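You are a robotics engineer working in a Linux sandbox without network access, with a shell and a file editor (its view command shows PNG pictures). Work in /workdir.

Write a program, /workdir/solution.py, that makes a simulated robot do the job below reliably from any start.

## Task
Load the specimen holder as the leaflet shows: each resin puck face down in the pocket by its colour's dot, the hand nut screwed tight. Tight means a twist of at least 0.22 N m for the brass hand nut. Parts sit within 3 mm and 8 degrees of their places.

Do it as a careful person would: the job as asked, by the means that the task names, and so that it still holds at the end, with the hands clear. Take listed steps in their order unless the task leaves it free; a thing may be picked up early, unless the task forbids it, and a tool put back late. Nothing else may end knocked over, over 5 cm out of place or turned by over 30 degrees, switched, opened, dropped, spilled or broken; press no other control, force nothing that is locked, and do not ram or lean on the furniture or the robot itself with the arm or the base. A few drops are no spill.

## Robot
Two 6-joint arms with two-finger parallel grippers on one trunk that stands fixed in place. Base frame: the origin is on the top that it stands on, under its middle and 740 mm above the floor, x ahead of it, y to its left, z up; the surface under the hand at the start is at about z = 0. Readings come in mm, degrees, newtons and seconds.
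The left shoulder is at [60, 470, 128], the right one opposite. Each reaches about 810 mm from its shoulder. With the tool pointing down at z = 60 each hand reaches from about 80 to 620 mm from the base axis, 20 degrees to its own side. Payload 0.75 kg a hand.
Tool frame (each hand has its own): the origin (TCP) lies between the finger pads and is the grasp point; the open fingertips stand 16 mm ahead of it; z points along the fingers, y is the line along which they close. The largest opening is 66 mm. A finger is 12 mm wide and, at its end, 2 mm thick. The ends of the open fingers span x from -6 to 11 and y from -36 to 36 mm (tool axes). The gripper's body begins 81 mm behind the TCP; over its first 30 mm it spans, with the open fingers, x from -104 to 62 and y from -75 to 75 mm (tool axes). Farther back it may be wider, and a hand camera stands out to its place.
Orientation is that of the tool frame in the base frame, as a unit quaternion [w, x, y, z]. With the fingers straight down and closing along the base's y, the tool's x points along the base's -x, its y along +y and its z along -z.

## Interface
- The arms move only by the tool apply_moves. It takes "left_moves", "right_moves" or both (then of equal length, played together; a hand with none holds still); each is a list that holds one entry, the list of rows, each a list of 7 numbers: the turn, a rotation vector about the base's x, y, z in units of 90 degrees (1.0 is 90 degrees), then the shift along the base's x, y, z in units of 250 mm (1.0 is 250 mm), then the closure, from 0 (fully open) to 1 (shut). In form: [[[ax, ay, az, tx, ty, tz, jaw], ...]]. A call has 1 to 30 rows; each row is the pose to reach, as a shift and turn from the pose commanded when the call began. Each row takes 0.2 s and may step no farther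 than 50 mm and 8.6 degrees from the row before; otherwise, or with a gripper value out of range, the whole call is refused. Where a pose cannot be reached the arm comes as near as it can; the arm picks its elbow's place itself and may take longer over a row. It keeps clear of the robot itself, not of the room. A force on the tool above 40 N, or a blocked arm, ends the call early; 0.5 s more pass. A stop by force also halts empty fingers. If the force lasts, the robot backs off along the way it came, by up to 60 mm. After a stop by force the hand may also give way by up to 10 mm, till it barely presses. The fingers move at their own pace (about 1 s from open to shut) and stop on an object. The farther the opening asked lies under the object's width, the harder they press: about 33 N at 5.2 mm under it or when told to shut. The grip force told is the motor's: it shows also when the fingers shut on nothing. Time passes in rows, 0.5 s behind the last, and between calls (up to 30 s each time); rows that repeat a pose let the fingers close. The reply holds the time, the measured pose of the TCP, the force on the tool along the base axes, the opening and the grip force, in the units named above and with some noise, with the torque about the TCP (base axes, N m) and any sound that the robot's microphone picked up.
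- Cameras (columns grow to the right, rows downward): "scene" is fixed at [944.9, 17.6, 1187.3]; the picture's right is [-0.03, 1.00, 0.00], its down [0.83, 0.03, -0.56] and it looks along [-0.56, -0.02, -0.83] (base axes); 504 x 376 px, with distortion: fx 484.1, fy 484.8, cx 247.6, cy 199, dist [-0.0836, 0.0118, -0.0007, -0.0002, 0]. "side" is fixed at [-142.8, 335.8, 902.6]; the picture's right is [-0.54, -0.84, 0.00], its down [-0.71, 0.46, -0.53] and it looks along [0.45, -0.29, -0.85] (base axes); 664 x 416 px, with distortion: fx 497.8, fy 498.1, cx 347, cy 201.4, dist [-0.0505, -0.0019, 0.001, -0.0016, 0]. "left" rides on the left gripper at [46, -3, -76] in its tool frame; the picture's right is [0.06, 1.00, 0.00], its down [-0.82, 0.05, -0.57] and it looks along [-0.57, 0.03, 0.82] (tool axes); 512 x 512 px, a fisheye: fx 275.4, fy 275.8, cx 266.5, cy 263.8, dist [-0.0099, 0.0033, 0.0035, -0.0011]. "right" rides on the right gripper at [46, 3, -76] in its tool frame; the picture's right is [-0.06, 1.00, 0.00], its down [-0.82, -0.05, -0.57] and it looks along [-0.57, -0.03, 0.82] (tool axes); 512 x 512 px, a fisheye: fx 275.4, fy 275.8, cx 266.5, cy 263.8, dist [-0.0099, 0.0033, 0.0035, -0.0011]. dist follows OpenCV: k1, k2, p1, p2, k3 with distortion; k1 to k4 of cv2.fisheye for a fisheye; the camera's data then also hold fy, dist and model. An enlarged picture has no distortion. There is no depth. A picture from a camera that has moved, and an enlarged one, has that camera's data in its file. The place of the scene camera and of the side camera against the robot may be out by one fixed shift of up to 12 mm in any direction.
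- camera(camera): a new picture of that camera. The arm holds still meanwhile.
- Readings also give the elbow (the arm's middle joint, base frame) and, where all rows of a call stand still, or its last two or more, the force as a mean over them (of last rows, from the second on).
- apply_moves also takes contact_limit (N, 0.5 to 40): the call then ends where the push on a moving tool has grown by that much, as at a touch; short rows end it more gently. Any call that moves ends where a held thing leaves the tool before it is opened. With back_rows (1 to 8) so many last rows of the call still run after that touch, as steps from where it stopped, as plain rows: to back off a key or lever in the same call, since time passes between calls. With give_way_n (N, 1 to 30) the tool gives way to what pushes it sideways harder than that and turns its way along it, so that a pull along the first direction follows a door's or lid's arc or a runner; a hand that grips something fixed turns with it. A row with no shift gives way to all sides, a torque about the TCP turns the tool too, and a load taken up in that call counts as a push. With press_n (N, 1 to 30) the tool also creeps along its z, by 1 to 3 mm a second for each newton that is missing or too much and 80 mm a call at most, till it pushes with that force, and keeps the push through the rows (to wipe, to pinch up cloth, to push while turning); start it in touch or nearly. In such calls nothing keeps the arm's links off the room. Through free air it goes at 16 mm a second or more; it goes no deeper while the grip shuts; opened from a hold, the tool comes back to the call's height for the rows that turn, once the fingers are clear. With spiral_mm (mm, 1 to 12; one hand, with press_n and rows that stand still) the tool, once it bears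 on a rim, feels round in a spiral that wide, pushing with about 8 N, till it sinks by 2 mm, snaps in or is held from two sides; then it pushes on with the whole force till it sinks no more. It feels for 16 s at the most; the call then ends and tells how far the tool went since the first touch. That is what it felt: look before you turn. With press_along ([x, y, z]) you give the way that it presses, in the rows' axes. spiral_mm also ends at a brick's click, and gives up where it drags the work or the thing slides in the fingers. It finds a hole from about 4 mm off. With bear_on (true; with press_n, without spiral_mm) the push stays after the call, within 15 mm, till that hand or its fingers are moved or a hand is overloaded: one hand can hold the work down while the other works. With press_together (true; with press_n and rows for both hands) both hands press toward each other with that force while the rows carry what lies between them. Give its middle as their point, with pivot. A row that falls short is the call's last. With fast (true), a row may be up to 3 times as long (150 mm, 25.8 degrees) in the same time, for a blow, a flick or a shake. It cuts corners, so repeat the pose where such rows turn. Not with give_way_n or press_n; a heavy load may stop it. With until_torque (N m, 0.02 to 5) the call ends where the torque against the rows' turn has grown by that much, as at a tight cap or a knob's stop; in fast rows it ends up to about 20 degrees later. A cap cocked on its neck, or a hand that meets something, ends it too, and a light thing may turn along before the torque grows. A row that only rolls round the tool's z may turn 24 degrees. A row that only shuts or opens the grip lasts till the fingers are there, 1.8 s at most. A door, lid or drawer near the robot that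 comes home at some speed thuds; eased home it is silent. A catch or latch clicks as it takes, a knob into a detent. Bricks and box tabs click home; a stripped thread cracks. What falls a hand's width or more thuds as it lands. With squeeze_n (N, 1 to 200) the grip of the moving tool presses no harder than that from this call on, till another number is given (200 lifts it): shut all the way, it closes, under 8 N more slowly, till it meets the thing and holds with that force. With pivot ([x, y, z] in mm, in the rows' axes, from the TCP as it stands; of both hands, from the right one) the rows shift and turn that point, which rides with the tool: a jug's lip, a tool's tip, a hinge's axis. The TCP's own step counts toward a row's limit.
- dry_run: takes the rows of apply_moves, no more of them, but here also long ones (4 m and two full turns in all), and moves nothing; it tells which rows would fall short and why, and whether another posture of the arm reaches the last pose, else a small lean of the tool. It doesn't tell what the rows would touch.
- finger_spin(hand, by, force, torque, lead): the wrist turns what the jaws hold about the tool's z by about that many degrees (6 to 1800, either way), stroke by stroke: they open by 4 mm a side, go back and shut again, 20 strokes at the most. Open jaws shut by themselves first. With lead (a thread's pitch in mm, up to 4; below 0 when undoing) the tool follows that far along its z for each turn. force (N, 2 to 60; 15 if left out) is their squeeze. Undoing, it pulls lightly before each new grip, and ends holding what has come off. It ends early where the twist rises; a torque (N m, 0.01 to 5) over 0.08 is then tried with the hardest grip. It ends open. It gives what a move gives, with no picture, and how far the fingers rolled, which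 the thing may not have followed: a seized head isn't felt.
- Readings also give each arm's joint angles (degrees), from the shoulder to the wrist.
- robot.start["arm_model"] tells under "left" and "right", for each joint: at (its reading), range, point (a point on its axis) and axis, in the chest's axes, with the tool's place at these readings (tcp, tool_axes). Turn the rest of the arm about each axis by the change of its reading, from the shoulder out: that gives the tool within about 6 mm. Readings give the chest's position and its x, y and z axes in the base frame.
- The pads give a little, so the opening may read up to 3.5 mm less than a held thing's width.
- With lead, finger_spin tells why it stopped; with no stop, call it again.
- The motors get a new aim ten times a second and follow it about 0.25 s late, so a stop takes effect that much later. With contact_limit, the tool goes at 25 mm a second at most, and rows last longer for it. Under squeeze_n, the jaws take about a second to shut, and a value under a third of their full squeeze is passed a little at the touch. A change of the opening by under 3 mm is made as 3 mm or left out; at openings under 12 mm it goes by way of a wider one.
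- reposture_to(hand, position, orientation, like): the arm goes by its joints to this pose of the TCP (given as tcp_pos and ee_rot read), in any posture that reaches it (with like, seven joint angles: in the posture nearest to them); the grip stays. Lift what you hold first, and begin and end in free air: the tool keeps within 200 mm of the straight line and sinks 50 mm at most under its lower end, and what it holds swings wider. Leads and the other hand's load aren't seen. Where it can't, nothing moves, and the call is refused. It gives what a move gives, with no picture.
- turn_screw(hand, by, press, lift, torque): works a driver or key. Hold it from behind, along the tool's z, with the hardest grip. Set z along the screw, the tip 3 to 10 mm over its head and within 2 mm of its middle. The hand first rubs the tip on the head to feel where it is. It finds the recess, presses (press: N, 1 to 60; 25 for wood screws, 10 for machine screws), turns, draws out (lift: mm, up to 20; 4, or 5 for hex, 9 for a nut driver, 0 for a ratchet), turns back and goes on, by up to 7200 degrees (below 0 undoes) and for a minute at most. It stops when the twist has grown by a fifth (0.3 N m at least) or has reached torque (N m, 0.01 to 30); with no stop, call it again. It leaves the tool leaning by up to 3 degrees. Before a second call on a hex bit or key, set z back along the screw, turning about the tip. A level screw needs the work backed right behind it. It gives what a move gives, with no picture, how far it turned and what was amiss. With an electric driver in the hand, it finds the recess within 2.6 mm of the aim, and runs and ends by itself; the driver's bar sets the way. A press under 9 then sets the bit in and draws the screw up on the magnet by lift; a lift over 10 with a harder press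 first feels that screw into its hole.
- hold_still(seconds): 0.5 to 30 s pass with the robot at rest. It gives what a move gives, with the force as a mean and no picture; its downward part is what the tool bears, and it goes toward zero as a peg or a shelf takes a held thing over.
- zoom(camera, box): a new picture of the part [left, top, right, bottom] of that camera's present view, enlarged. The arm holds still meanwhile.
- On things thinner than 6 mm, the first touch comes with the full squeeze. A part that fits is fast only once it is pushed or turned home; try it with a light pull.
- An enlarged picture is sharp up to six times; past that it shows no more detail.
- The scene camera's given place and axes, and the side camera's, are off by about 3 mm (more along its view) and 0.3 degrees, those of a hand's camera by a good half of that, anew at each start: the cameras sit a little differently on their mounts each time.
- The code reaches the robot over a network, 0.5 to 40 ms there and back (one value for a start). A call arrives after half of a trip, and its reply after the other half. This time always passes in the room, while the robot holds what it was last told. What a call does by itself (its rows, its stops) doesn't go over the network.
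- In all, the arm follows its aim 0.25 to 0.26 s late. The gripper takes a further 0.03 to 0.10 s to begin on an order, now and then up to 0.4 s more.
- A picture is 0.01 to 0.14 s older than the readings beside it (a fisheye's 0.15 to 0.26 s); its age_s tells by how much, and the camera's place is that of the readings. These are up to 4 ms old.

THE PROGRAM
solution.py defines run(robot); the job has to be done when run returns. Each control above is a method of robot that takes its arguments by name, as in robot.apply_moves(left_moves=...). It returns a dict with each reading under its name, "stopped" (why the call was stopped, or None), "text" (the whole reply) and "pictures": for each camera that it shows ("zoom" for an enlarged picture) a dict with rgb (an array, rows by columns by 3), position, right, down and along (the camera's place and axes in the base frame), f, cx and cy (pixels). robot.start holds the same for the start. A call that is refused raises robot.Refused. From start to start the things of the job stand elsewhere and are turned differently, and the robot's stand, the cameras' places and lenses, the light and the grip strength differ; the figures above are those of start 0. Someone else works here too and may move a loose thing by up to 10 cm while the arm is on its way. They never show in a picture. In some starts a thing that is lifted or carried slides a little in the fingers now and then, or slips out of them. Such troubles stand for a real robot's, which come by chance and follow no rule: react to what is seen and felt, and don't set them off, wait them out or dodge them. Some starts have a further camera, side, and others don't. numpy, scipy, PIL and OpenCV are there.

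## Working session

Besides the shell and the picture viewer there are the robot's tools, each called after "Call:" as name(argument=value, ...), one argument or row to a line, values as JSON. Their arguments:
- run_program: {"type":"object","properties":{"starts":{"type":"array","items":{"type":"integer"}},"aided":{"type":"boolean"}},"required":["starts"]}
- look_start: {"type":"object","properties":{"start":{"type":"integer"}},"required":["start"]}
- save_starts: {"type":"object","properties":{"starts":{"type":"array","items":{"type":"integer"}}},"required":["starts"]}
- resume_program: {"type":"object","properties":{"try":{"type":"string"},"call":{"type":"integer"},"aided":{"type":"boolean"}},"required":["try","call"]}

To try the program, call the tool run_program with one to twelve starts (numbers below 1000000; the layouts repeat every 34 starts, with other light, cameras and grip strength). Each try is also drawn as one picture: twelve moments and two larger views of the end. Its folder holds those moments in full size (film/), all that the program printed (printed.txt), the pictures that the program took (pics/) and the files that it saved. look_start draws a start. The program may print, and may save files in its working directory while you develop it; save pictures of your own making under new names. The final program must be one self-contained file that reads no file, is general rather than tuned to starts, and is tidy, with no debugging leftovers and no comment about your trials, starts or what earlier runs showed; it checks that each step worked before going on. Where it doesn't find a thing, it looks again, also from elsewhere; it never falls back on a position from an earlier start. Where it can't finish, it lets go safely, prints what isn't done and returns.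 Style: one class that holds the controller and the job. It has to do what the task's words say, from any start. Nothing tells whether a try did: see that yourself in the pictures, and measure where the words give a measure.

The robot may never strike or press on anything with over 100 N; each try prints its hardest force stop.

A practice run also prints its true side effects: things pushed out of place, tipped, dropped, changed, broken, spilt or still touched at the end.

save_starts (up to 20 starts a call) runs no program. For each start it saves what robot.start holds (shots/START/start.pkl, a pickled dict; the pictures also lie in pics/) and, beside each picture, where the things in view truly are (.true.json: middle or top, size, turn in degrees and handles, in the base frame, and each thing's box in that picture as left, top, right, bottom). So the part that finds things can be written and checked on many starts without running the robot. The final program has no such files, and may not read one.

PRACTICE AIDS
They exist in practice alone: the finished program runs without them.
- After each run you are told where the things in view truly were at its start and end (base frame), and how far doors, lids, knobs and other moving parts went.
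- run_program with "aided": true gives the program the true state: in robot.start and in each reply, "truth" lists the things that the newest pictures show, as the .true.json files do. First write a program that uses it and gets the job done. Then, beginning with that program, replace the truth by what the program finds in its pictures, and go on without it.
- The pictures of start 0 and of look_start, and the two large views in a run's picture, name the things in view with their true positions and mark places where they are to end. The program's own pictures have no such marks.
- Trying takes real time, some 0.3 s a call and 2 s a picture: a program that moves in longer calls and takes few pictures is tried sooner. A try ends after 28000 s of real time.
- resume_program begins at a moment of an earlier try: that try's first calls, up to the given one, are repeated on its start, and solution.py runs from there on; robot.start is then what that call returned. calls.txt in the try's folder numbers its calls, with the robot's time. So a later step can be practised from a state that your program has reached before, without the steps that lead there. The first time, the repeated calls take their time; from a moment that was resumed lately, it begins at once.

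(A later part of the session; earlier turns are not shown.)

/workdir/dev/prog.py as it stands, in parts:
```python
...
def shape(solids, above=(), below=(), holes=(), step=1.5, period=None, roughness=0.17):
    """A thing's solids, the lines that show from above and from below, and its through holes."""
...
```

Call:
run_program(
  starts=[102,103,104,106,107,108,109,111,112,113,130,135],
)

```text
start 102: the program ran to its end; ended at 1030 s after 731 calls; force stops 0; side effects: none; picture: runs/025_start102/film.png
truly, at the start (base frame, mm): levelling plate middle [309.0, -21.0, 38.0], turned -86.0 degrees; silver pocket disc middle [360.0, 185.0, 30.0], turned -95.0 degrees; brass drive pin middle [430.0, 344.0, 20.0], turned 150.0 degrees; brass drive pin middle [371.0, 295.0, 29.0], turned -95.0 degrees; brass drive pin middle [290.0, 344.0, 20.0], turned -115.0 degrees; red resin puck middle [239.0, -264.0, 30.0], turned -87.0 degrees; yellow resin puck middle [208.0, 70.0, 12.0], turned 106.0 degrees; green resin puck middle [221.0, 323.0, 30.0], turned -81.0 degrees; blue resin puck middle [236.0, -196.0, 30.0], turned -87.0 degrees; black resin puck middle [227.0, 238.0, 30.0], turned -151.0 degrees; white resin puck middle [242.0, -332.0, 30.0], turned -87.0 degrees; blue pressure plate middle [367.0, -230.0, 28.0], turned -87.0 degrees; brass hand nut middle [306.0, -353.0, 26.0], turned -76.0 degrees; grey specimen holder board middle [324.0, 212.0, 9.0], turned -95.0 degrees; beige specimen holder board middle [331.0, -260.0, 9.0], turned -87.0 degrees; specimen holder leaflet middle [592.0, -14.0, 133.0], turned -88.0 degrees
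truly, at the end (base frame, mm): levelling plate middle [308.0, -22.0, 38.0], turned -86.0 degrees; silver pocket disc middle [309.0, -22.0, 24.0], turned -86.0 degrees; brass drive pin middle [245.0, -27.0, 33.0], turned 80.0 degrees; brass drive pin middle [345.0, -75.0, 33.0], turned -133.0 degrees; brass drive pin middle [336.0, 36.0, 33.0], turned -152.0 degrees; red resin puck middle [313.0, -74.0, 24.0], turned -69.0 degrees; yellow resin puck middle [355.0, -44.0, 24.0], turned -71.0 degrees; green resin puck middle [352.0, 7.0, 24.0], turned -96.0 degrees; blue resin puck middle [305.0, 30.0, 24.0], turned -79.0 degrees; black resin puck middle [262.0, 0.0, 24.0], turned -146.0 degrees; white resin puck middle [265.0, -51.0, 24.0], turned -58.0 degrees; blue pressure plate middle [308.0, -22.0, 46.0], turned -86.0 degrees; brass hand nut middle [308.0, -22.0, 64.0], turned -76.0 degrees; beige specimen holder board middle [331.0, -260.0, 9.0], turned -87.0 degrees; grey specimen holder board middle [324.0, 212.0, 9.0], turned -95.0 degrees; yellow polishing cloth middle [100.0, -733.0, 19.0], its own corners [[45.0, -735.0, 1.0], [100.0, -815.0, 1.0], [151.0, -812.0, 5.0], [89.0, -594.0, 1.0]], 27% lying open
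The holder is loaded and the nut is tight.

start 103: the program ran to its end; ended at 1315 s after 887 calls; force stops 0; side effects: none; picture: runs/025_start103/film.png
truly, at the start (base frame, mm): levelling plate middle [305.0, -10.0, 38.0], turned -90.0 degrees; silver pocket disc middle [379.0, 191.0, 30.0], turned 3.0 degrees; brass drive pin middle [356.0, 343.0, 20.0], turned 32.0 degrees; brass drive pin middle [375.0, 312.0, 29.0], turned -90.0 degrees; brass drive pin middle [320.0, 312.0, 29.0], turned -90.0 degrees; red resin puck middle [243.0, -256.0, 30.0], turned -97.0 degrees; yellow resin puck middle [243.0, 157.0, 30.0], turned -90.0 degrees; green resin puck middle [209.0, 353.0, 12.0], turned 77.0 degrees; blue resin puck middle [257.0, -115.0, 15.0], turned -6.0 degrees; black resin puck middle [251.0, 244.0, 30.0], turned -45.0 degrees; white resin puck middle [236.0, -344.0, 30.0], turned 30.0 degrees; blue pressure plate middle [375.0, -245.0, 28.0], turned -97.0 degrees; brass hand nut middle [330.0, -389.0, 17.0], turned -36.0 degrees; beige specimen holder board middle [334.0, -268.0, 9.0], turned -97.0 degrees; grey specimen holder board middle [335.0, 225.0, 9.0], turned -90.0 degrees; specimen holder leaflet middle [600.0, 4.0, 133.0], turned -90.0 degrees
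truly, at the end (base frame, mm): levelling plate middle [305.0, -10.0, 38.0], turned -90.0 degrees; silver pocket disc middle [305.0, -11.0, 24.0], turned -90.0 degrees; brass drive pin middle [338.0, 45.0, 33.0], turned 1.0 degrees; brass drive pin middle [241.0, -10.0, 33.0], turned -125.0 degrees; brass drive pin middle [337.0, -66.0, 33.0], turned -117.0 degrees; red resin puck middle [305.0, -62.0, 24.0], turned -91.0 degrees; yellow resin puck middle [350.0, -37.0, 24.0], turned -85.0 degrees; green resin puck middle [350.0, 15.0, 24.0], turned 12.0 degrees; blue resin puck middle [305.0, 42.0, 24.0], turned -10.0 degrees; black resin puck middle [260.0, 15.0, 24.0], turned -62.0 degrees; white resin puck middle [260.0, -37.0, 24.0], turned 57.0 degrees; blue pressure plate middle [305.0, -10.0, 46.0], turned -91.0 degrees; brass hand nut middle [305.0, -10.0, 64.0], turned 15.0 degrees; beige specimen holder board middle [334.0, -268.0, 9.0], turned -97.0 degrees; grey specimen holder board middle [335.0, 225.0, 9.0], turned -90.0 degrees; yellow polishing cloth middle [100.0, -733.0, 19.0], its own corners [[45.0, -735.0, 1.0], [100.0, -815.0, 1.0], [151.0, -812.0, 5.0], [89.0, -594.0, 1.0]], 27% lying open
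yellow puck: it is no longer where it was
nut: the right hand stopped: stopped in row 16 (right hand): the held thing left the tool; the commanded pose is now the measured one
The holder is loaded and the nut is tight.

start 104: the program ran to its end; ended at 1046 s after 722 calls; force stops 0; side effects: none; picture: runs/025_start104/film.png
truly, at the start (base frame, mm): levelling plate middle [291.0, -52.0, 38.0], turned -90.0 degrees; silver pocket disc middle [373.0, 151.0, 30.0], turned -90.0 degrees; brass drive pin middle [430.0, 262.0, 29.0], turned -90.0 degrees; brass drive pin middle [375.0, 262.0, 29.0], turned -90.0 degrees; brass drive pin middle [318.0, 294.0, 20.0], turned -143.0 degrees; red resin puck middle [232.0, -309.0, 30.0], turned 101.0 degrees; yellow resin puck middle [243.0, 107.0, 30.0], turned -90.0 degrees; green resin puck middle [182.0, 293.0, 12.0], turned -161.0 degrees; blue resin puck middle [248.0, -254.0, 30.0], turned -94.0 degrees; black resin puck middle [243.0, 175.0, 30.0], turned -90.0 degrees; white resin puck middle [248.0, -416.0, 30.0], turned 83.0 degrees; blue pressure plate middle [374.0, -303.0, 28.0], turned -94.0 degrees; brass hand nut middle [352.0, -423.0, 26.0], turned 130.0 degrees; grey specimen holder board middle [335.0, 175.0, 9.0], turned -90.0 degrees; beige specimen holder board middle [334.0, -328.0, 9.0], turned -94.0 degrees; specimen holder leaflet middle [583.0, -60.0, 133.0], turned -90.0 degrees
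truly, at the end (base frame, mm): levelling plate middle [291.0, -52.0, 38.0], turned -90.0 degrees; silver pocket disc middle [291.0, -52.0, 24.0], turned -90.0 degrees; brass drive pin middle [323.0, -108.0, 33.0], turned -143.0 degrees; brass drive pin middle [227.0, -51.0, 33.0], turned -176.0 degrees; brass drive pin middle [323.0, 3.0, 33.0], turned -148.0 degrees; red resin puck middle [290.0, -104.0, 24.0], turned 119.0 degrees; yellow resin puck middle [336.0, -78.0, 24.0], turned -65.0 degrees; green resin puck middle [336.0, -26.0, 24.0], turned 107.0 degrees; blue resin puck middle [291.0, 0.0, 24.0], turned -87.0 degrees; black resin puck middle [245.0, -26.0, 24.0], turned -102.0 degrees; white resin puck middle [246.0, -77.0, 24.0], turned 130.0 degrees; blue pressure plate middle [291.0, -52.0, 46.0], turned -91.0 degrees; brass hand nut middle [291.0, -52.0, 64.0], turned 145.0 degrees; beige specimen holder board middle [334.0, -328.0, 9.0], turned -94.0 degrees; grey specimen holder board middle [335.0, 175.0, 9.0], turned -90.0 degrees; yellow polishing cloth middle [100.0, -783.0, 19.0], its own corners [[45.0, -785.0, 1.0], [100.0, -865.0, 1.0], [151.0, -862.0, 5.0], [89.0, -644.0, 1.0]], 27% lying open
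nut: the right hand stopped: stopped in row 6 (right hand): the held thing left the tool; the commanded pose is now the measured one
The holder is loaded and the nut is tight.

start 106: the program ran to its end; ended at 1078 s after 769 calls; force stops 0; side effects: none; picture: runs/025_start106/film.png
truly, at the start (base frame, mm): levelling plate middle [309.0, -20.0, 38.0], turned -92.0 degrees; silver pocket disc middle [337.0, 189.0, 30.0], turned -92.0 degrees; brass drive pin middle [285.0, 329.0, 29.0], turned -30.0 degrees; brass drive pin middle [349.0, 342.0, 20.0], turned -99.0 degrees; brass drive pin middle [288.0, 301.0, 29.0], turned -92.0 degrees; red resin puck middle [258.0, -257.0, 30.0], turned -91.0 degrees; yellow resin puck middle [208.0, 125.0, 30.0], turned 63.0 degrees; green resin puck middle [226.0, 370.0, 15.0], turned 1.0 degrees; blue resin puck middle [266.0, -155.0, 30.0], turned 152.0 degrees; black resin puck middle [219.0, 243.0, 30.0], turned -146.0 degrees; white resin puck middle [227.0, -354.0, 30.0], turned -49.0 degrees; blue pressure plate middle [388.0, -231.0, 28.0], turned -91.0 degrees; brass hand nut middle [389.0, -353.0, 26.0], turned -177.0 degrees; grey specimen holder board middle [300.0, 214.0, 9.0], turned -92.0 degrees; beige specimen holder board middle [350.0, -258.0, 9.0], turned -91.0 degrees; specimen holder leaflet middle [590.0, -10.0, 133.0], turned -90.0 degrees
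truly, at the end (base frame, mm): levelling plate middle [309.0, -20.0, 38.0], turned -92.0 degrees; silver pocket disc middle [309.0, -20.0, 24.0], turned -92.0 degrees; brass drive pin middle [339.0, -77.0, 33.0], turned 116.0 degrees; brass drive pin middle [343.0, 34.0, 33.0], turned -141.0 degrees; brass drive pin middle [246.0, -17.0, 33.0], turned -127.0 degrees; red resin puck middle [307.0, -72.0, 24.0], turned -83.0 degrees; yellow resin puck middle [353.0, -47.0, 24.0], turned 87.0 degrees; green resin puck middle [355.0, 4.0, 24.0], turned 138.0 degrees; blue resin puck middle [311.0, 33.0, 24.0], turned 148.0 degrees; black resin puck middle [265.0, 8.0, 24.0], turned -151.0 degrees; white resin puck middle [263.0, -44.0, 24.0], turned -34.0 degrees; blue pressure plate middle [309.0, -20.0, 46.0], turned -93.0 degrees; brass hand nut middle [309.0, -20.0, 64.0], turned -170.0 degrees; beige specimen holder board middle [350.0, -258.0, 9.0], turned -91.0 degrees; grey specimen holder board middle [300.0, 214.0, 9.0], turned -92.0 degrees; yellow polishing cloth middle [100.0, -733.0, 19.0], its own corners [[45.0, -735.0, 1.0], [100.0, -815.0, 1.0], [151.0, -812.0, 5.0], [89.0, -594.0, 1.0]], 27% lying open
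yellow puck: the hand cannot bring it over its place
yellow puck: the hand cannot bring it over its place
The holder is loaded and the nut is tight.

start 107: the program ran to its end; ended at 1002 s after 693 calls; force stops 0; side effects: none; picture: runs/025_start107/film.png
truly, at the start (base frame, mm): levelling plate middle [352.0, 1.0, 38.0], turned 177.0 degrees; silver pocket disc middle [373.0, 201.0, 30.0], turned -90.0 degrees; brass drive pin middle [430.0, 312.0, 29.0], turned -90.0 degrees; brass drive pin middle [375.0, 312.0, 29.0], turned -90.0 degrees; brass drive pin middle [394.0, 367.0, 6.0], turned -1.0 degrees; red resin puck middle [262.0, -231.0, 30.0], turned 6.0 degrees; yellow resin puck middle [232.0, 158.0, 30.0], turned 0.0 degrees; green resin puck middle [174.0, 258.0, 12.0], turned -46.0 degrees; blue resin puck middle [256.0, -101.0, 15.0], turned -178.0 degrees; black resin puck middle [239.0, 209.0, 30.0], turned -154.0 degrees; white resin puck middle [255.0, -317.0, 30.0], turned -85.0 degrees; blue pressure plate middle [376.0, -210.0, 28.0], turned -85.0 degrees; brass hand nut middle [381.0, -333.0, 26.0], turned -108.0 degrees; grey specimen holder board middle [335.0, 225.0, 9.0], turned -90.0 degrees; specimen holder leaflet middle [594.0, -16.0, 133.0], turned -91.0 degrees; beige specimen holder board middle [340.0, -241.0, 9.0], turned -85.0 degrees
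truly, at the end (base frame, mm): levelling plate middle [352.0, 1.0, 38.0], turned 177.0 degrees; silver pocket disc middle [352.0, 2.0, 24.0], turned 177.0 degrees; brass drive pin middle [356.0, 66.0, 33.0], turned -111.0 degrees; brass drive pin middle [295.0, -27.0, 33.0], turned -132.0 degrees; brass drive pin middle [406.0, -33.0, 33.0], turned 167.0 degrees; red resin puck middle [301.0, 5.0, 24.0], turned 5.0 degrees; yellow resin puck middle [324.0, -42.0, 24.0], turned -23.0 degrees; green resin puck middle [376.0, -45.0, 24.0], turned 35.0 degrees; blue resin puck middle [405.0, -2.0, 24.0], turned 163.0 degrees; black resin puck middle [381.0, 45.0, 24.0], turned -170.0 degrees; white resin puck middle [330.0, 48.0, 24.0], turned -43.0 degrees; blue pressure plate middle [353.0, 2.0, 46.0], turned -64.0 degrees; brass hand nut middle [352.0, 1.0, 64.0], turned -101.0 degrees; beige specimen holder board middle [340.0, -241.0, 9.0], turned -85.0 degrees; grey specimen holder board middle [335.0, 225.0, 9.0], turned -90.0 degrees; yellow polishing cloth middle [100.0, -733.0, 19.0], its own corners [[45.0, -735.0, 1.0], [100.0, -815.0, 1.0], [151.0, -812.0, 5.0], [89.0, -594.0, 1.0]], 27% lying open
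The holder is loaded and the nut is tight.

start 108: the program ran to its end; ended at 926 s after 658 calls; force stops 0; side effects: none; picture: runs/025_start108/film.png
truly, at the start (base frame, mm): levelling plate middle [307.0, -29.0, 38.0], turned -88.0 degrees; silver pocket disc middle [354.0, 171.0, 30.0], turned -89.0 degrees; brass drive pin middle [410.0, 301.0, 29.0], turned -83.0 degrees; brass drive pin middle [434.0, 345.0, 20.0], turned 179.0 degrees; brass drive pin middle [288.0, 335.0, 6.0], turned 7.0 degrees; red resin puck middle [246.0, -249.0, 30.0], turned -92.0 degrees; yellow resin puck middle [244.0, 124.0, 30.0], turned -83.0 degrees; green resin puck middle [233.0, 363.0, 12.0], turned -49.0 degrees; blue resin puck middle [249.0, -181.0, 30.0], turned -92.0 degrees; black resin puck middle [235.0, 192.0, 30.0], turned -83.0 degrees; white resin puck middle [237.0, -322.0, 30.0], turned -83.0 degrees; blue pressure plate middle [377.0, -226.0, 28.0], turned -92.0 degrees; brass hand nut middle [358.0, -374.0, 17.0], turned -169.0 degrees; grey specimen holder board middle [327.0, 203.0, 9.0], turned -83.0 degrees; beige specimen holder board middle [338.0, -252.0, 9.0], turned -92.0 degrees; specimen holder leaflet middle [587.0, 1.0, 133.0], turned -92.0 degrees
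truly, at the end (base frame, mm): levelling plate middle [307.0, -29.0, 38.0], turned -88.0 degrees; silver pocket disc middle [307.0, -29.0, 24.0], turned -87.0 degrees; brass drive pin middle [243.0, -32.0, 33.0], turned -173.0 degrees; brass drive pin middle [337.0, 28.0, 33.0], turned 156.0 degrees; brass drive pin middle [342.0, -83.0, 33.0], turned -173.0 degrees; red resin puck middle [310.0, -81.0, 24.0], turned -81.0 degrees; yellow resin puck middle [354.0, -53.0, 24.0], turned -81.0 degrees; green resin puck middle [351.0, -1.0, 24.0], turned -73.0 degrees; blue resin puck middle [305.0, 23.0, 24.0], turned -90.0 degrees; black resin puck middle [261.0, -5.0, 24.0], turned -87.0 degrees; white resin puck middle [264.0, -57.0, 24.0], turned -62.0 degrees; blue pressure plate middle [307.0, -29.0, 46.0], turned -88.0 degrees; brass hand nut middle [307.0, -29.0, 64.0], turned -60.0 degrees; beige specimen holder board middle [338.0, -252.0, 9.0], turned -92.0 degrees; grey specimen holder board middle [327.0, 203.0, 9.0], turned -83.0 degrees; yellow polishing cloth middle [101.0, -733.0, 19.0], its own corners [[45.0, -735.0, 1.0], [100.0, -815.0, 1.0], [151.0, -812.0, 5.0], [90.0, -594.0, 1.0]], 27% lying open
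The holder is loaded and the nut is tight.

start 109: the program ran to its end; ended at 1050 s after 698 calls; force stops 0; side effects: none; picture: runs/025_start109/film.png
truly, at the start (base frame, mm): levelling plate middle [313.0, -9.0, 38.0], turned 175.0 degrees; silver pocket disc middle [373.0, 201.0, 30.0], turned -90.0 degrees; brass drive pin middle [284.0, 346.0, 20.0], turned -108.0 degrees; brass drive pin middle [311.0, 363.0, 6.0], turned 180.0 degrees; brass drive pin middle [320.0, 312.0, 29.0], turned -90.0 degrees; red resin puck middle [266.0, -266.0, 30.0], turned -69.0 degrees; yellow resin puck middle [243.0, 157.0, 30.0], turned -90.0 degrees; green resin puck middle [191.0, 292.0, 18.0], turned -74.0 degrees; blue resin puck middle [258.0, -181.0, 30.0], turned 154.0 degrees; black resin puck middle [258.0, 209.0, 30.0], turned 52.0 degrees; white resin puck middle [215.0, -347.0, 30.0], turned -54.0 degrees; blue pressure plate middle [372.0, -217.0, 28.0], turned -89.0 degrees; brass hand nut middle [422.0, -329.0, 26.0], turned -89.0 degrees; beige specimen holder board middle [335.0, -246.0, 9.0], turned -89.0 degrees; specimen holder leaflet middle [591.0, 63.0, 133.0], turned -87.0 degrees; grey specimen holder board middle [335.0, 225.0, 9.0], turned -90.0 degrees
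truly, at the end (base frame, mm): levelling plate middle [313.0, -9.0, 38.0], turned 175.0 degrees; silver pocket disc middle [314.0, -9.0, 24.0], turned 175.0 degrees; brass drive pin middle [320.0, 55.0, 33.0], turned -124.0 degrees; brass drive pin middle [366.0, -46.0, 33.0], turned 6.0 degrees; brass drive pin middle [255.0, -36.0, 33.0], turned -136.0 degrees; red resin puck middle [262.0, -4.0, 24.0], turned -79.0 degrees; yellow resin puck middle [284.0, -52.0, 24.0], turned -111.0 degrees; green resin puck middle [335.0, -57.0, 24.0], turned 36.0 degrees; blue resin puck middle [366.0, -14.0, 24.0], turned 134.0 degrees; black resin puck middle [344.0, 33.0, 24.0], turned 29.0 degrees; white resin puck middle [292.0, 38.0, 24.0], turned -27.0 degrees; blue pressure plate middle [314.0, -9.0, 46.0], turned -66.0 degrees; brass hand nut middle [313.0, -9.0, 64.0], turned -86.0 degrees; beige specimen holder board middle [335.0, -246.0, 9.0], turned -89.0 degrees; grey specimen holder board middle [335.0, 225.0, 9.0], turned -90.0 degrees; yellow polishing cloth middle [100.0, -733.0, 19.0], its own corners [[45.0, -735.0, 1.0], [100.0, -815.0, 1.0], [151.0, -812.0, 5.0], [89.0, -594.0, 1.0]], 27% lying open
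white puck: it is no longer where it was
The holder is loaded and the nut is tight.

start 111: the program ran to its end; ended at 995 s after 707 calls; force stops 0; side effects: none; picture: runs/025_start111/film.png
truly, at the start (base frame, mm): levelling plate middle [253.0, -1.0, 38.0], turned -3.0 degrees; silver pocket disc middle [379.0, 183.0, 30.0], turned -2.0 degrees; brass drive pin middle [387.0, 343.0, 20.0], turned 120.0 degrees; brass drive pin middle [375.0, 312.0, 29.0], turned -90.0 degrees; brass drive pin middle [320.0, 312.0, 29.0], turned -90.0 degrees; red resin puck middle [264.0, -265.0, 30.0], turned -164.0 degrees; yellow resin puck middle [237.0, 136.0, 30.0], turned -111.0 degrees; green resin puck middle [222.0, 319.0, 30.0], turned -59.0 degrees; blue resin puck middle [243.0, -199.0, 30.0], turned -90.0 degrees; black resin puck middle [237.0, 217.0, 30.0], turned -4.0 degrees; white resin puck middle [242.0, -335.0, 30.0], turned -90.0 degrees; blue pressure plate middle [372.0, -240.0, 28.0], turned -90.0 degrees; brass hand nut middle [366.0, -398.0, 17.0], turned -156.0 degrees; specimen holder leaflet middle [587.0, -19.0, 133.0], turned -92.0 degrees; beige specimen holder board middle [334.0, -268.0, 9.0], turned -90.0 degrees; grey specimen holder board middle [335.0, 225.0, 9.0], turned -90.0 degrees
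truly, at the end (base frame, mm): levelling plate middle [253.0, -1.0, 38.0], turned -3.0 degrees; silver pocket disc middle [253.0, -1.0, 24.0], turned -2.0 degrees; brass drive pin middle [309.0, 29.0, 33.0], turned 147.0 degrees; brass drive pin middle [250.0, -65.0, 33.0], turned -143.0 degrees; brass drive pin middle [199.0, 33.0, 33.0], turned -175.0 degrees; red resin puck middle [305.0, -4.0, 24.0], turned -171.0 degrees; yellow resin puck middle [281.0, 43.0, 24.0], turned -118.0 degrees; green resin puck middle [229.0, 46.0, 24.0], turned -74.0 degrees; blue resin puck middle [201.0, 1.0, 24.0], turned 0.0 degrees; black resin puck middle [225.0, -45.0, 24.0], turned -53.0 degrees; white resin puck middle [277.0, -47.0, 24.0], turned -44.0 degrees; blue pressure plate middle [253.0, -1.0, 46.0], turned -2.0 degrees; brass hand nut middle [253.0, -1.0, 64.0], turned 94.0 degrees; beige specimen holder board middle [334.0, -268.0, 9.0], turned -90.0 degrees; grey specimen holder board middle [335.0, 225.0, 9.0], turned -90.0 degrees; yellow polishing cloth middle [100.0, -733.0, 19.0], its own corners [[45.0, -735.0, 1.0], [100.0, -815.0, 1.0], [151.0, -812.0, 5.0], [89.0, -594.0, 1.0]], 27% lying open
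The holder is loaded and the nut is tight.

start 112: the program ran to its end; ended at 1018 s after 717 calls; force stops 0; side effects: none; picture: runs/025_start112/film.png
truly, at the start (base frame, mm): levelling plate middle [315.0, -55.0, 38.0], turned -88.0 degrees; silver pocket disc middle [373.0, 151.0, 30.0], turned -90.0 degrees; brass drive pin middle [430.0, 262.0, 29.0], turned -90.0 degrees; brass drive pin middle [424.0, 315.0, 20.0], turned -102.0 degrees; brass drive pin middle [284.0, 317.0, 6.0], turned -180.0 degrees; red resin puck middle [241.0, -289.0, 30.0], turned -178.0 degrees; yellow resin puck middle [243.0, 107.0, 30.0], turned -90.0 degrees; green resin puck middle [193.0, 294.0, 12.0], turned 88.0 degrees; blue resin puck middle [256.0, -176.0, 15.0], turned -1.0 degrees; black resin puck middle [243.0, 175.0, 30.0], turned -90.0 degrees; white resin puck middle [239.0, -372.0, 30.0], turned -90.0 degrees; blue pressure plate middle [368.0, -275.0, 28.0], turned -90.0 degrees; brass hand nut middle [435.0, -404.0, 26.0], turned -7.0 degrees; grey specimen holder board middle [335.0, 175.0, 9.0], turned -90.0 degrees; beige specimen holder board middle [331.0, -303.0, 9.0], turned -90.0 degrees; specimen holder leaflet middle [581.0, -128.0, 133.0], turned -88.0 degrees
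truly, at the end (base frame, mm): levelling plate middle [315.0, -55.0, 38.0], turned -88.0 degrees; silver pocket disc middle [315.0, -55.0, 24.0], turned -87.0 degrees; brass drive pin middle [251.0, -58.0, 33.0], turned -152.0 degrees; brass drive pin middle [349.0, -109.0, 33.0], turned -100.0 degrees; brass drive pin middle [344.0, 2.0, 33.0], turned -93.0 degrees; red resin puck middle [317.0, -107.0, 24.0], turned -162.0 degrees; yellow resin puck middle [361.0, -80.0, 24.0], turned -36.0 degrees; green resin puck middle [359.0, -28.0, 24.0], turned -157.0 degrees; blue resin puck middle [313.0, -4.0, 24.0], turned 51.0 degrees; black resin puck middle [269.0, -32.0, 24.0], turned -95.0 degrees; white resin puck middle [271.0, -83.0, 24.0], turned -56.0 degrees; blue pressure plate middle [315.0, -55.0, 46.0], turned -87.0 degrees; brass hand nut middle [315.0, -55.0, 64.0], turned 29.0 degrees; beige specimen holder board middle [331.0, -303.0, 9.0], turned -90.0 degrees; grey specimen holder board middle [335.0, 175.0, 9.0], turned -90.0 degrees; yellow polishing cloth middle [100.0, -783.0, 19.0], its own corners [[45.0, -785.0, 1.0], [100.0, -865.0, 1.0], [151.0, -862.0, 5.0], [89.0, -644.0, 1.0]], 27% lying open
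The holder is loaded and the nut is tight.

start 113: the program ran to its end; ended at 1060 s after 741 calls; force stops 0; side effects: none; picture: runs/025_start113/film.png
truly, at the start (base frame, mm): levelling plate middle [301.0, -17.0, 38.0], turned -97.0 degrees; silver pocket disc middle [373.0, 201.0, 30.0], turned -90.0 degrees; brass drive pin middle [430.0, 312.0, 29.0], turned -90.0 degrees; brass drive pin middle [468.0, 334.0, 20.0], turned -68.0 degrees; brass drive pin middle [275.0, 344.0, 20.0], turned 158.0 degrees; red resin puck middle [246.0, -256.0, 30.0], turned -121.0 degrees; yellow resin puck middle [188.0, 80.0, 15.0], turned 32.0 degrees; green resin puck middle [227.0, 354.0, 12.0], turned 60.0 degrees; blue resin puck middle [243.0, -205.0, 30.0], turned -88.0 degrees; black resin puck middle [260.0, 239.0, 30.0], turned -35.0 degrees; white resin puck middle [243.0, -360.0, 30.0], turned -127.0 degrees; blue pressure plate middle [374.0, -240.0, 28.0], turned -88.0 degrees; brass hand nut middle [374.0, -391.0, 17.0], turned 2.0 degrees; grey specimen holder board middle [335.0, 225.0, 9.0], turned -90.0 degrees; beige specimen holder board middle [338.0, -269.0, 9.0], turned -88.0 degrees; specimen holder leaflet middle [595.0, -135.0, 133.0], turned -89.0 degrees
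truly, at the end (base frame, mm): levelling plate middle [301.0, -17.0, 38.0], turned -97.0 degrees; silver pocket disc middle [301.0, -17.0, 24.0], turned -98.0 degrees; brass drive pin middle [238.0, -8.0, 33.0], turned 179.0 degrees; brass drive pin middle [341.0, 34.0, 33.0], turned -122.0 degrees; brass drive pin middle [326.0, -76.0, 33.0], turned 170.0 degrees; red resin puck middle [295.0, -69.0, 24.0], turned -121.0 degrees; yellow resin puck middle [343.0, -49.0, 24.0], turned 172.0 degrees; green resin puck middle [350.0, 3.0, 24.0], turned 74.0 degrees; blue resin puck middle [309.0, 34.0, 24.0], turned -69.0 degrees; black resin puck middle [260.0, 15.0, 24.0], turned -60.0 degrees; white resin puck middle [254.0, -36.0, 24.0], turned -108.0 degrees; blue pressure plate middle [302.0, -17.0, 46.0], turned -98.0 degrees; brass hand nut middle [301.0, -17.0, 64.0], turned -168.0 degrees; beige specimen holder board middle [338.0, -269.0, 9.0], turned -88.0 degrees; grey specimen holder board middle [335.0, 225.0, 9.0], turned -90.0 degrees; yellow polishing cloth middle [100.0, -733.0, 19.0], its own corners [[45.0, -735.0, 1.0], [100.0, -815.0, 1.0], [151.0, -812.0, 5.0], [89.0, -594.0, 1.0]], 27% lying open
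The holder is loaded and the nut is tight.

start 130: the program ran to its end; ended at 1143 s after 810 calls; force stops 0; side effects: none; picture: runs/025_start130/film.png
truly, at the start (base frame, mm): levelling plate middle [355.0, -1.0, 38.0], turned 15.0 degrees; silver pocket disc middle [373.0, 201.0, 30.0], turned -90.0 degrees; brass drive pin middle [412.0, 363.0, 6.0], turned -175.0 degrees; brass drive pin middle [375.0, 312.0, 29.0], turned -90.0 degrees; brass drive pin middle [298.0, 344.0, 20.0], turned 48.0 degrees; red resin puck middle [253.0, -263.0, 30.0], turned -87.0 degrees; yellow resin puck middle [243.0, 157.0, 30.0], turned -90.0 degrees; green resin puck middle [154.0, 263.0, 12.0], turned 143.0 degrees; blue resin puck middle [252.0, -177.0, 30.0], turned 176.0 degrees; black resin puck middle [243.0, 225.0, 30.0], turned -90.0 degrees; white resin puck middle [255.0, -360.0, 30.0], turned -91.0 degrees; blue pressure plate middle [381.0, -227.0, 28.0], turned -87.0 degrees; brass hand nut middle [394.0, -378.0, 18.0], turned 4.0 degrees; grey specimen holder board middle [335.0, 225.0, 9.0], turned -90.0 degrees; beige specimen holder board middle [345.0, -258.0, 9.0], turned -87.0 degrees; specimen holder leaflet middle [590.0, -10.0, 133.0], turned -90.0 degrees
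truly, at the end (base frame, mm): levelling plate middle [355.0, -1.0, 38.0], turned 15.0 degrees; silver pocket disc middle [355.0, -1.0, 24.0], turned 15.0 degrees; brass drive pin middle [400.0, 44.0, 33.0], turned 134.0 degrees; brass drive pin middle [372.0, -63.0, 33.0], turned -148.0 degrees; brass drive pin middle [293.0, 15.0, 33.0], turned 49.0 degrees; red resin puck middle [405.0, 12.0, 24.0], turned -101.0 degrees; yellow resin puck middle [369.0, 49.0, 24.0], turned -95.0 degrees; green resin puck middle [318.0, 36.0, 24.0], turned 146.0 degrees; blue resin puck middle [305.0, -14.0, 24.0], turned 169.0 degrees; black resin puck middle [342.0, -51.0, 24.0], turned -117.0 degrees; white resin puck middle [392.0, -38.0, 24.0], turned -58.0 degrees; blue pressure plate middle [355.0, -1.0, 46.0], turned -105.0 degrees; brass hand nut middle [355.0, -1.0, 64.0], turned -85.0 degrees; beige specimen holder board middle [345.0, -258.0, 9.0], turned -87.0 degrees; grey specimen holder board middle [335.0, 225.0, 9.0], turned -90.0 degrees; yellow polishing cloth middle [100.0, -733.0, 19.0], its own corners [[45.0, -735.0, 1.0], [100.0, -815.0, 1.0], [151.0, -812.0, 5.0], [89.0, -594.0, 1.0]], 27% lying open
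nut: the right hand stopped: stopped in row 8 (right hand): the held thing left the tool; the commanded pose is now the measured one
The holder is loaded and the nut is tight.

start 135: the program ran to its end; ended at 1053 s after 734 calls; force stops 0; side effects: none; picture: runs/025_start135/film.png
truly, at the start (base frame, mm): levelling plate middle [275.0, -10.0, 38.0], turned -180.0 degrees; silver pocket disc middle [373.0, 201.0, 30.0], turned -90.0 degrees; brass drive pin middle [455.0, 366.0, 6.0], turned -1.0 degrees; brass drive pin middle [309.0, 339.0, 29.0], turned 113.0 degrees; brass drive pin middle [320.0, 312.0, 29.0], turned -90.0 degrees; red resin puck middle [239.0, -239.0, 30.0], turned -88.0 degrees; yellow resin puck middle [254.0, 120.0, 30.0], turned -1.0 degrees; green resin puck middle [187.0, 286.0, 12.0], turned 180.0 degrees; blue resin puck middle [250.0, -181.0, 30.0], turned -157.0 degrees; black resin puck middle [255.0, 204.0, 30.0], turned -180.0 degrees; white resin puck middle [218.0, -332.0, 30.0], turned -164.0 degrees; blue pressure plate middle [368.0, -206.0, 28.0], turned -88.0 degrees; brass hand nut middle [495.0, -336.0, 8.0], turned 11.0 degrees; beige specimen holder board middle [331.0, -235.0, 9.0], turned -88.0 degrees; grey specimen holder board middle [335.0, 225.0, 9.0], turned -90.0 degrees; specimen holder leaflet middle [583.0, 117.0, 133.0], turned -89.0 degrees
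truly, at the end (base frame, mm): levelling plate middle [275.0, -10.0, 38.0], turned -180.0 degrees; silver pocket disc middle [275.0, -10.0, 24.0], turned -180.0 degrees; brass drive pin middle [331.0, -41.0, 33.0], turned -111.0 degrees; brass drive pin middle [220.0, -42.0, 33.0], turned -81.0 degrees; brass drive pin middle [275.0, 54.0, 33.0], turned -115.0 degrees; red resin puck middle [223.0, -10.0, 24.0], turned -7.0 degrees; yellow resin puck middle [250.0, -55.0, 24.0], turned -27.0 degrees; green resin puck middle [301.0, -55.0, 24.0], turned 103.0 degrees; blue resin puck middle [327.0, -10.0, 24.0], turned -163.0 degrees; black resin puck middle [302.0, 35.0, 24.0], turned 161.0 degrees; white resin puck middle [249.0, 35.0, 24.0], turned -119.0 degrees; blue pressure plate middle [276.0, -10.0, 46.0], turned -60.0 degrees; brass hand nut middle [275.0, -10.0, 64.0], turned 128.0 degrees; beige specimen holder board middle [331.0, -235.0, 9.0], turned -88.0 degrees; grey specimen holder board middle [335.0, 225.0, 9.0], turned -90.0 degrees; yellow polishing cloth middle [100.0, -733.0, 19.0], its own corners [[45.0, -735.0, 1.0], [100.0, -815.0, 1.0], [151.0, -812.0, 5.0], [89.0, -594.0, 1.0]], 27% lying open
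The holder is loaded and the nut is tight.
```

```bash
cd /workdir; ls runs/025_start106 runs/025_start106/film; tail -5 runs/025_start106/calls.txt | cut -c1-400; cat runs/025_start106/printed.txt | cut -c1-300; grep -h "STOPPED.*left the tool" -B60 runs/01[0-8]_*/dbg.txt | grep -E "work_on|left the tool" | grep -B1 "STOPPED" | grep work_on | awk '{print $NF}' | sort | uniq -c
```

```text
runs/025_start106:
calls.txt
film
film.png
pics
printed.txt
solution.py

runs/025_start106/film:
00_0s.png
01_38s.png
02_64s.png
03_136s.png
04_197s.png
05_276s.png
06_343s.png
07_473s.png
08_653s.png
09_852s.png
10_952s.png
11_1078s.png
765 1068.4 s apply_moves
766 1069.1 s reposture_to
767 1071.2 s apply_moves
768 1071.2 s zoom
769 1077.9 s apply_moves
yellow puck: the hand cannot bring it over its place
yellow puck: the hand cannot bring it over its place
The holder is loaded and the nut is tight.
      1 disc
      1 nut
      2 pin
      1 plate
      2 puck
```

View /workdir/runs/025_start102/film.png

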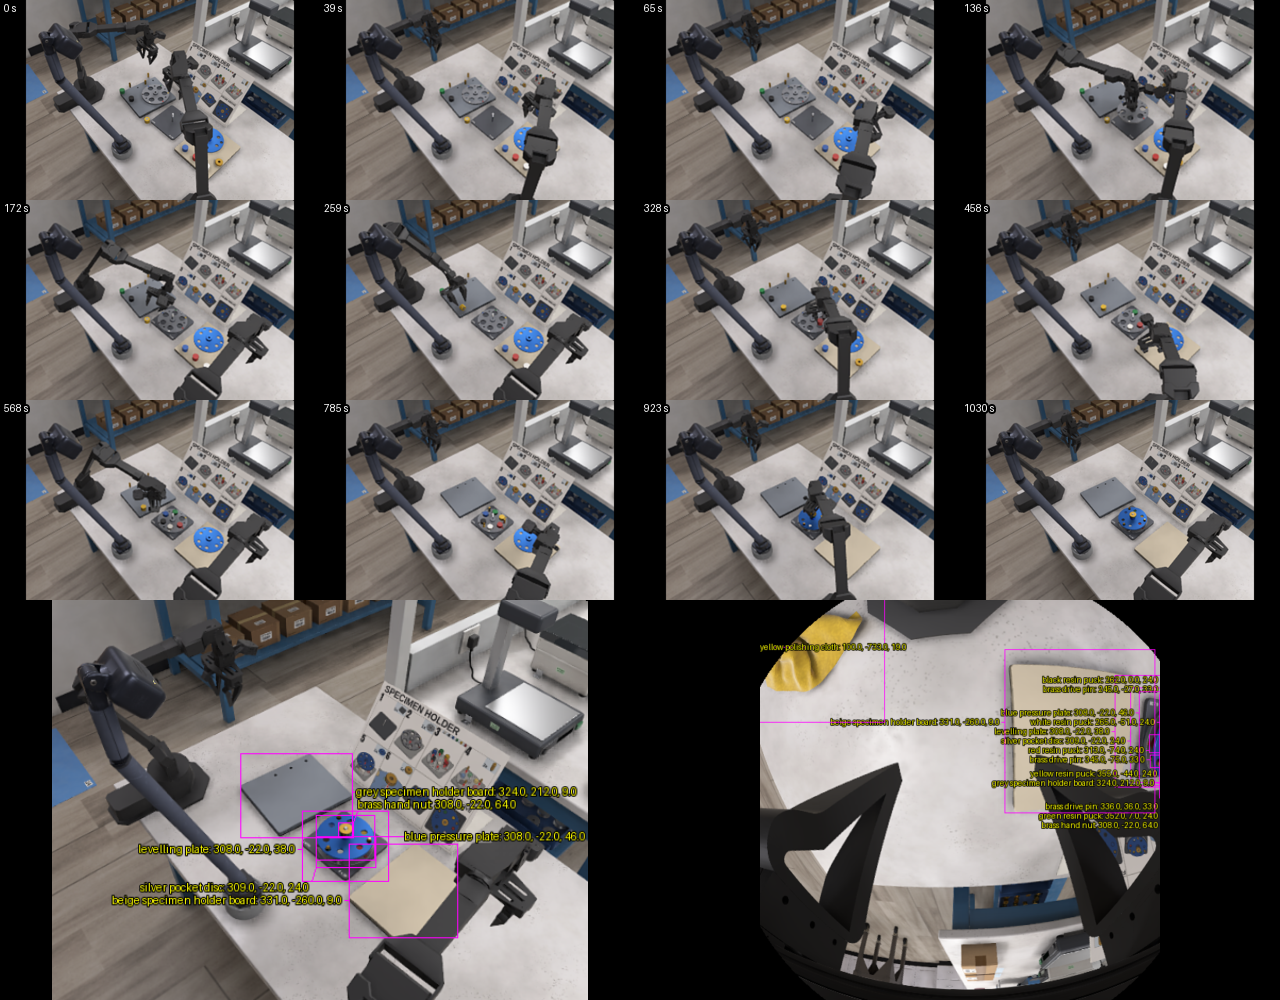

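```bash
cd /workdir; ls runs/025_start102/pics | tail -50 | tr '\n' ' '; cat > /tmp/chk.py <<'EOF'
import numpy as np
# start: base xy yaw, disc xy yaw, pins, pucks (red..white), plate xy yaw, nut xy   (copied from the true end reports)
D={102:((308,-22,-86),(309,-22,-86),[(245,-27),(345,-75),(336,36)],[(313,-74),(355,-44),(352,7),(305,30),(262,0),(265,-51)],(308,-22,-86),(308,-22)),
103:((305,-10,-90),(305,-11,-90),[(338,45),(241,-10),(337,-66)],[(305,-62),(350,-37),(350,15),(305,42),(260,15),(260,-37)],(305,-10,-91),(305,-10)),
104:((291,-52,-90),(291,-52,-90),[(323,-108),(227,-51),(323,3)],[(290,-104),(336,-78),(336,-26),(291,0),(245,-26),(246,-77)],(291,-52,-91),(291,-52)),
106:((309,-20,-92),(309,-20,-92),[(339,-77),(343,34),(246,-17)],[(307,-72),(353,-47),(355,4),(311,33),(265,8),(263,-44)],(309,-20,-93),(309,-20)),
107:((352,1,177),(352,2,177),[(356,66),(295,-27),(406,-33)],[(301,5),(324,-42),(376,-45),(405,-2),(381,45),(330,48)],(353,2,-64),(352,1)),
108:((307,-29,-88),(307,-29,-87),[(243,-32),(337,28),(342,-83)],[(310,-81),(354,-53),(351,-1),(305,23),(261,-5),(264,-57)],(307,-29,-88),(307,-29)),
109:((313,-9,175),(314,-9,175),[(320,55),(366,-46),(255,-36)],[(262,-4),(284,-52),(335,-57),(366,-14),(344,33),(292,38)],(314,-9,-66),(313,-9)),
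111:((253,-1,-3),(253,-1,-2),[(309,29),(250,-65),(199,33)],[(305,-4),(281,43),(229,46),(201,1),(225,-45),(277,-47)],(253,-1,-2),(253,-1)),
112:((315,-55,-88),(315,-55,-87),[(251,-58),(349,-109),(344,2)],[(317,-107),(361,-80),(359,-28),(313,-4),(269,-32),(271,-83)],(315,-55,-87),(315,-55)),
113:((301,-17,-97),(301,-17,-98),[(238,-8),(341,34),(326,-76)],[(295,-69),(343,-49),(350,3),(309,34),(260,15),(254,-36)],(302,-17,-98),(301,-17)),
130:((355,-1,15),(355,-1,15),[(400,44),(372,-63),(293,15)],[(405,12),(369,49),(318,36),(305,-14),(342,-51),(392,-38)],(355,-1,-105),(355,-1)),
135:((275,-10,-180),(275,-10,-180),[(331,-41),(220,-42),(275,54)],[(223,-10),(250,-55),(301,-55),(327,-10),(302,35),(249,35)],(276,-10,-60),(275,-10))}
P=lambda c,r,a:np.array(c[:2])+r*np.array([np.cos(np.radians(c[2]+a)),np.sin(np.radians(c[2]+a))])
n=np.linalg.norm
for s,(b,d,pins,pucks,pl,nut) in D.items():
    print(s,'disc %.1f %d'%(n(np.subtract(b[:2],d[:2])),d[2]-b[2]),'pucks %.1f'%max(n(P(d,52,60*k)-p) for k,p in enumerate(pucks)),
      'pins %.1f'%max(min(n(P(d,64,a)-p) for p in pins) for a in(30,150,270)),'plate %.1f %d'%(n(np.subtract(pl[:2],d[:2])),(pl[2]-d[2]+60)%120-60),'nut %.1f'%n(np.subtract(nut,b[:2])))
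EOF
python3 /tmp/chk.py
```

```text
533_zoom.json 533_zoom.png 549_zoom.json 549_zoom.png 558_zoom.json 558_zoom.png 571_zoom.json 571_zoom.png 573_zoom.json 573_zoom.png 575_zoom.json 575_zoom.png 577_zoom.json 577_zoom.png 594_zoom.json 594_zoom.png 601_zoom.json 601_zoom.png 613_zoom.json 613_zoom.png 616_zoom.json 616_zoom.png 618_zoom.json 618_zoom.png 620_zoom.json 620_zoom.png 623_zoom.json 623_zoom.png 625_zoom.json 625_zoom.png 642_zoom.json 642_zoom.png 645_zoom.json 645_zoom.png 669_right.json 669_right.png 671_zoom.json 671_zoom.png 673_zoom.json 673_zoom.png 675_zoom.json 675_zoom.png 692_zoom.json 692_zoom.png 698_zoom.json 698_zoom.png 712_zoom.json 712_zoom.png 779_zoom.json 779_zoom.png 102 disc 1.0 0 pucks 1.1 pins 1.2 plate 1.0 0 nut 0.0
103 disc 1.0 0 pucks 1.0 pins 1.2 plate 1.0 -1 nut 0.0
104 disc 0.0 0 pucks 1.0 pins 1.0 plate 0.0 -1 nut 0.0
106 disc 0.0 0 pucks 1.0 pins 1.2 plate 0.0 -1 nut 0.0
107 disc 1.0 0 pucks 1.7 pins 0.7 plate 1.0 -1 nut 0.0
108 disc 0.0 1 pucks 0.8 pins 0.9 plate 0.0 -1 nut 0.0
109 disc 1.0 0 pucks 1.3 pins 1.0 plate 0.0 -1 nut 0.0
111 disc 0.0 1 pucks 1.2 pins 0.8 plate 0.0 0 nut 0.0
112 disc 0.0 1 pucks 1.4 pins 0.9 plate 0.0 0 nut 0.0
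113 disc 0.0 -1 pucks 1.3 pins 1.1 plate 1.0 0 nut 0.0
130 disc 0.0 0 pucks 0.6 pins 0.6 plate 0.0 0 nut 0.0
135 disc 0.0 0 pucks 1.0 pins 1.2 plate 1.0 0 nut 0.0
```

```bash
cd /workdir; cat > /tmp/mv.py <<'EOF'
import glob,cv2,numpy as np,sys,os
run=sys.argv[1]
A,B=[],[]
for d in sorted(glob.glob('runs/%s_start*'%run)):
    fs=sorted(glob.glob(d+'/pics/*.png'),key=lambda f:int(os.path.basename(f).split('_')[0]))
    fs=[f for f in fs if not os.path.basename(f).startswith('000')]
    def blue(f):
        im=cv2.imread(f).astype(float); h,w=im.shape[:2]; im=im[h//3:2*h//3,w//3:2*w//3]
        return np.mean((im[...,0]>1.5*im[...,2]+15))
    k=next(i for i in range(len(fs)*2//3,len(fs)) if blue(fs[i])>.5 and 'zoom' in fs[i] and blue(fs[i+1])>.5)
    for L,f in((A,fs[k-1]),(B,fs[-1])):
        im=cv2.imread(f); im=cv2.resize(im,(330,330),interpolation=cv2.INTER_AREA); cv2.putText(im,d.split('start')[1],(5,20),0,.7,(0,0,255),2); L.append(im)
for n,L in(('a',A),('b',B)):
    L+= [np.zeros_like(L[0])]*(-len(L)%4)
    cv2.imwrite('v/end_%s.png'%n,np.vstack([np.hstack(L[i:i+4]) for i in range(0,len(L),4)]))
EOF
python3 /tmp/mv.py 025
```

```text
(no output)
```

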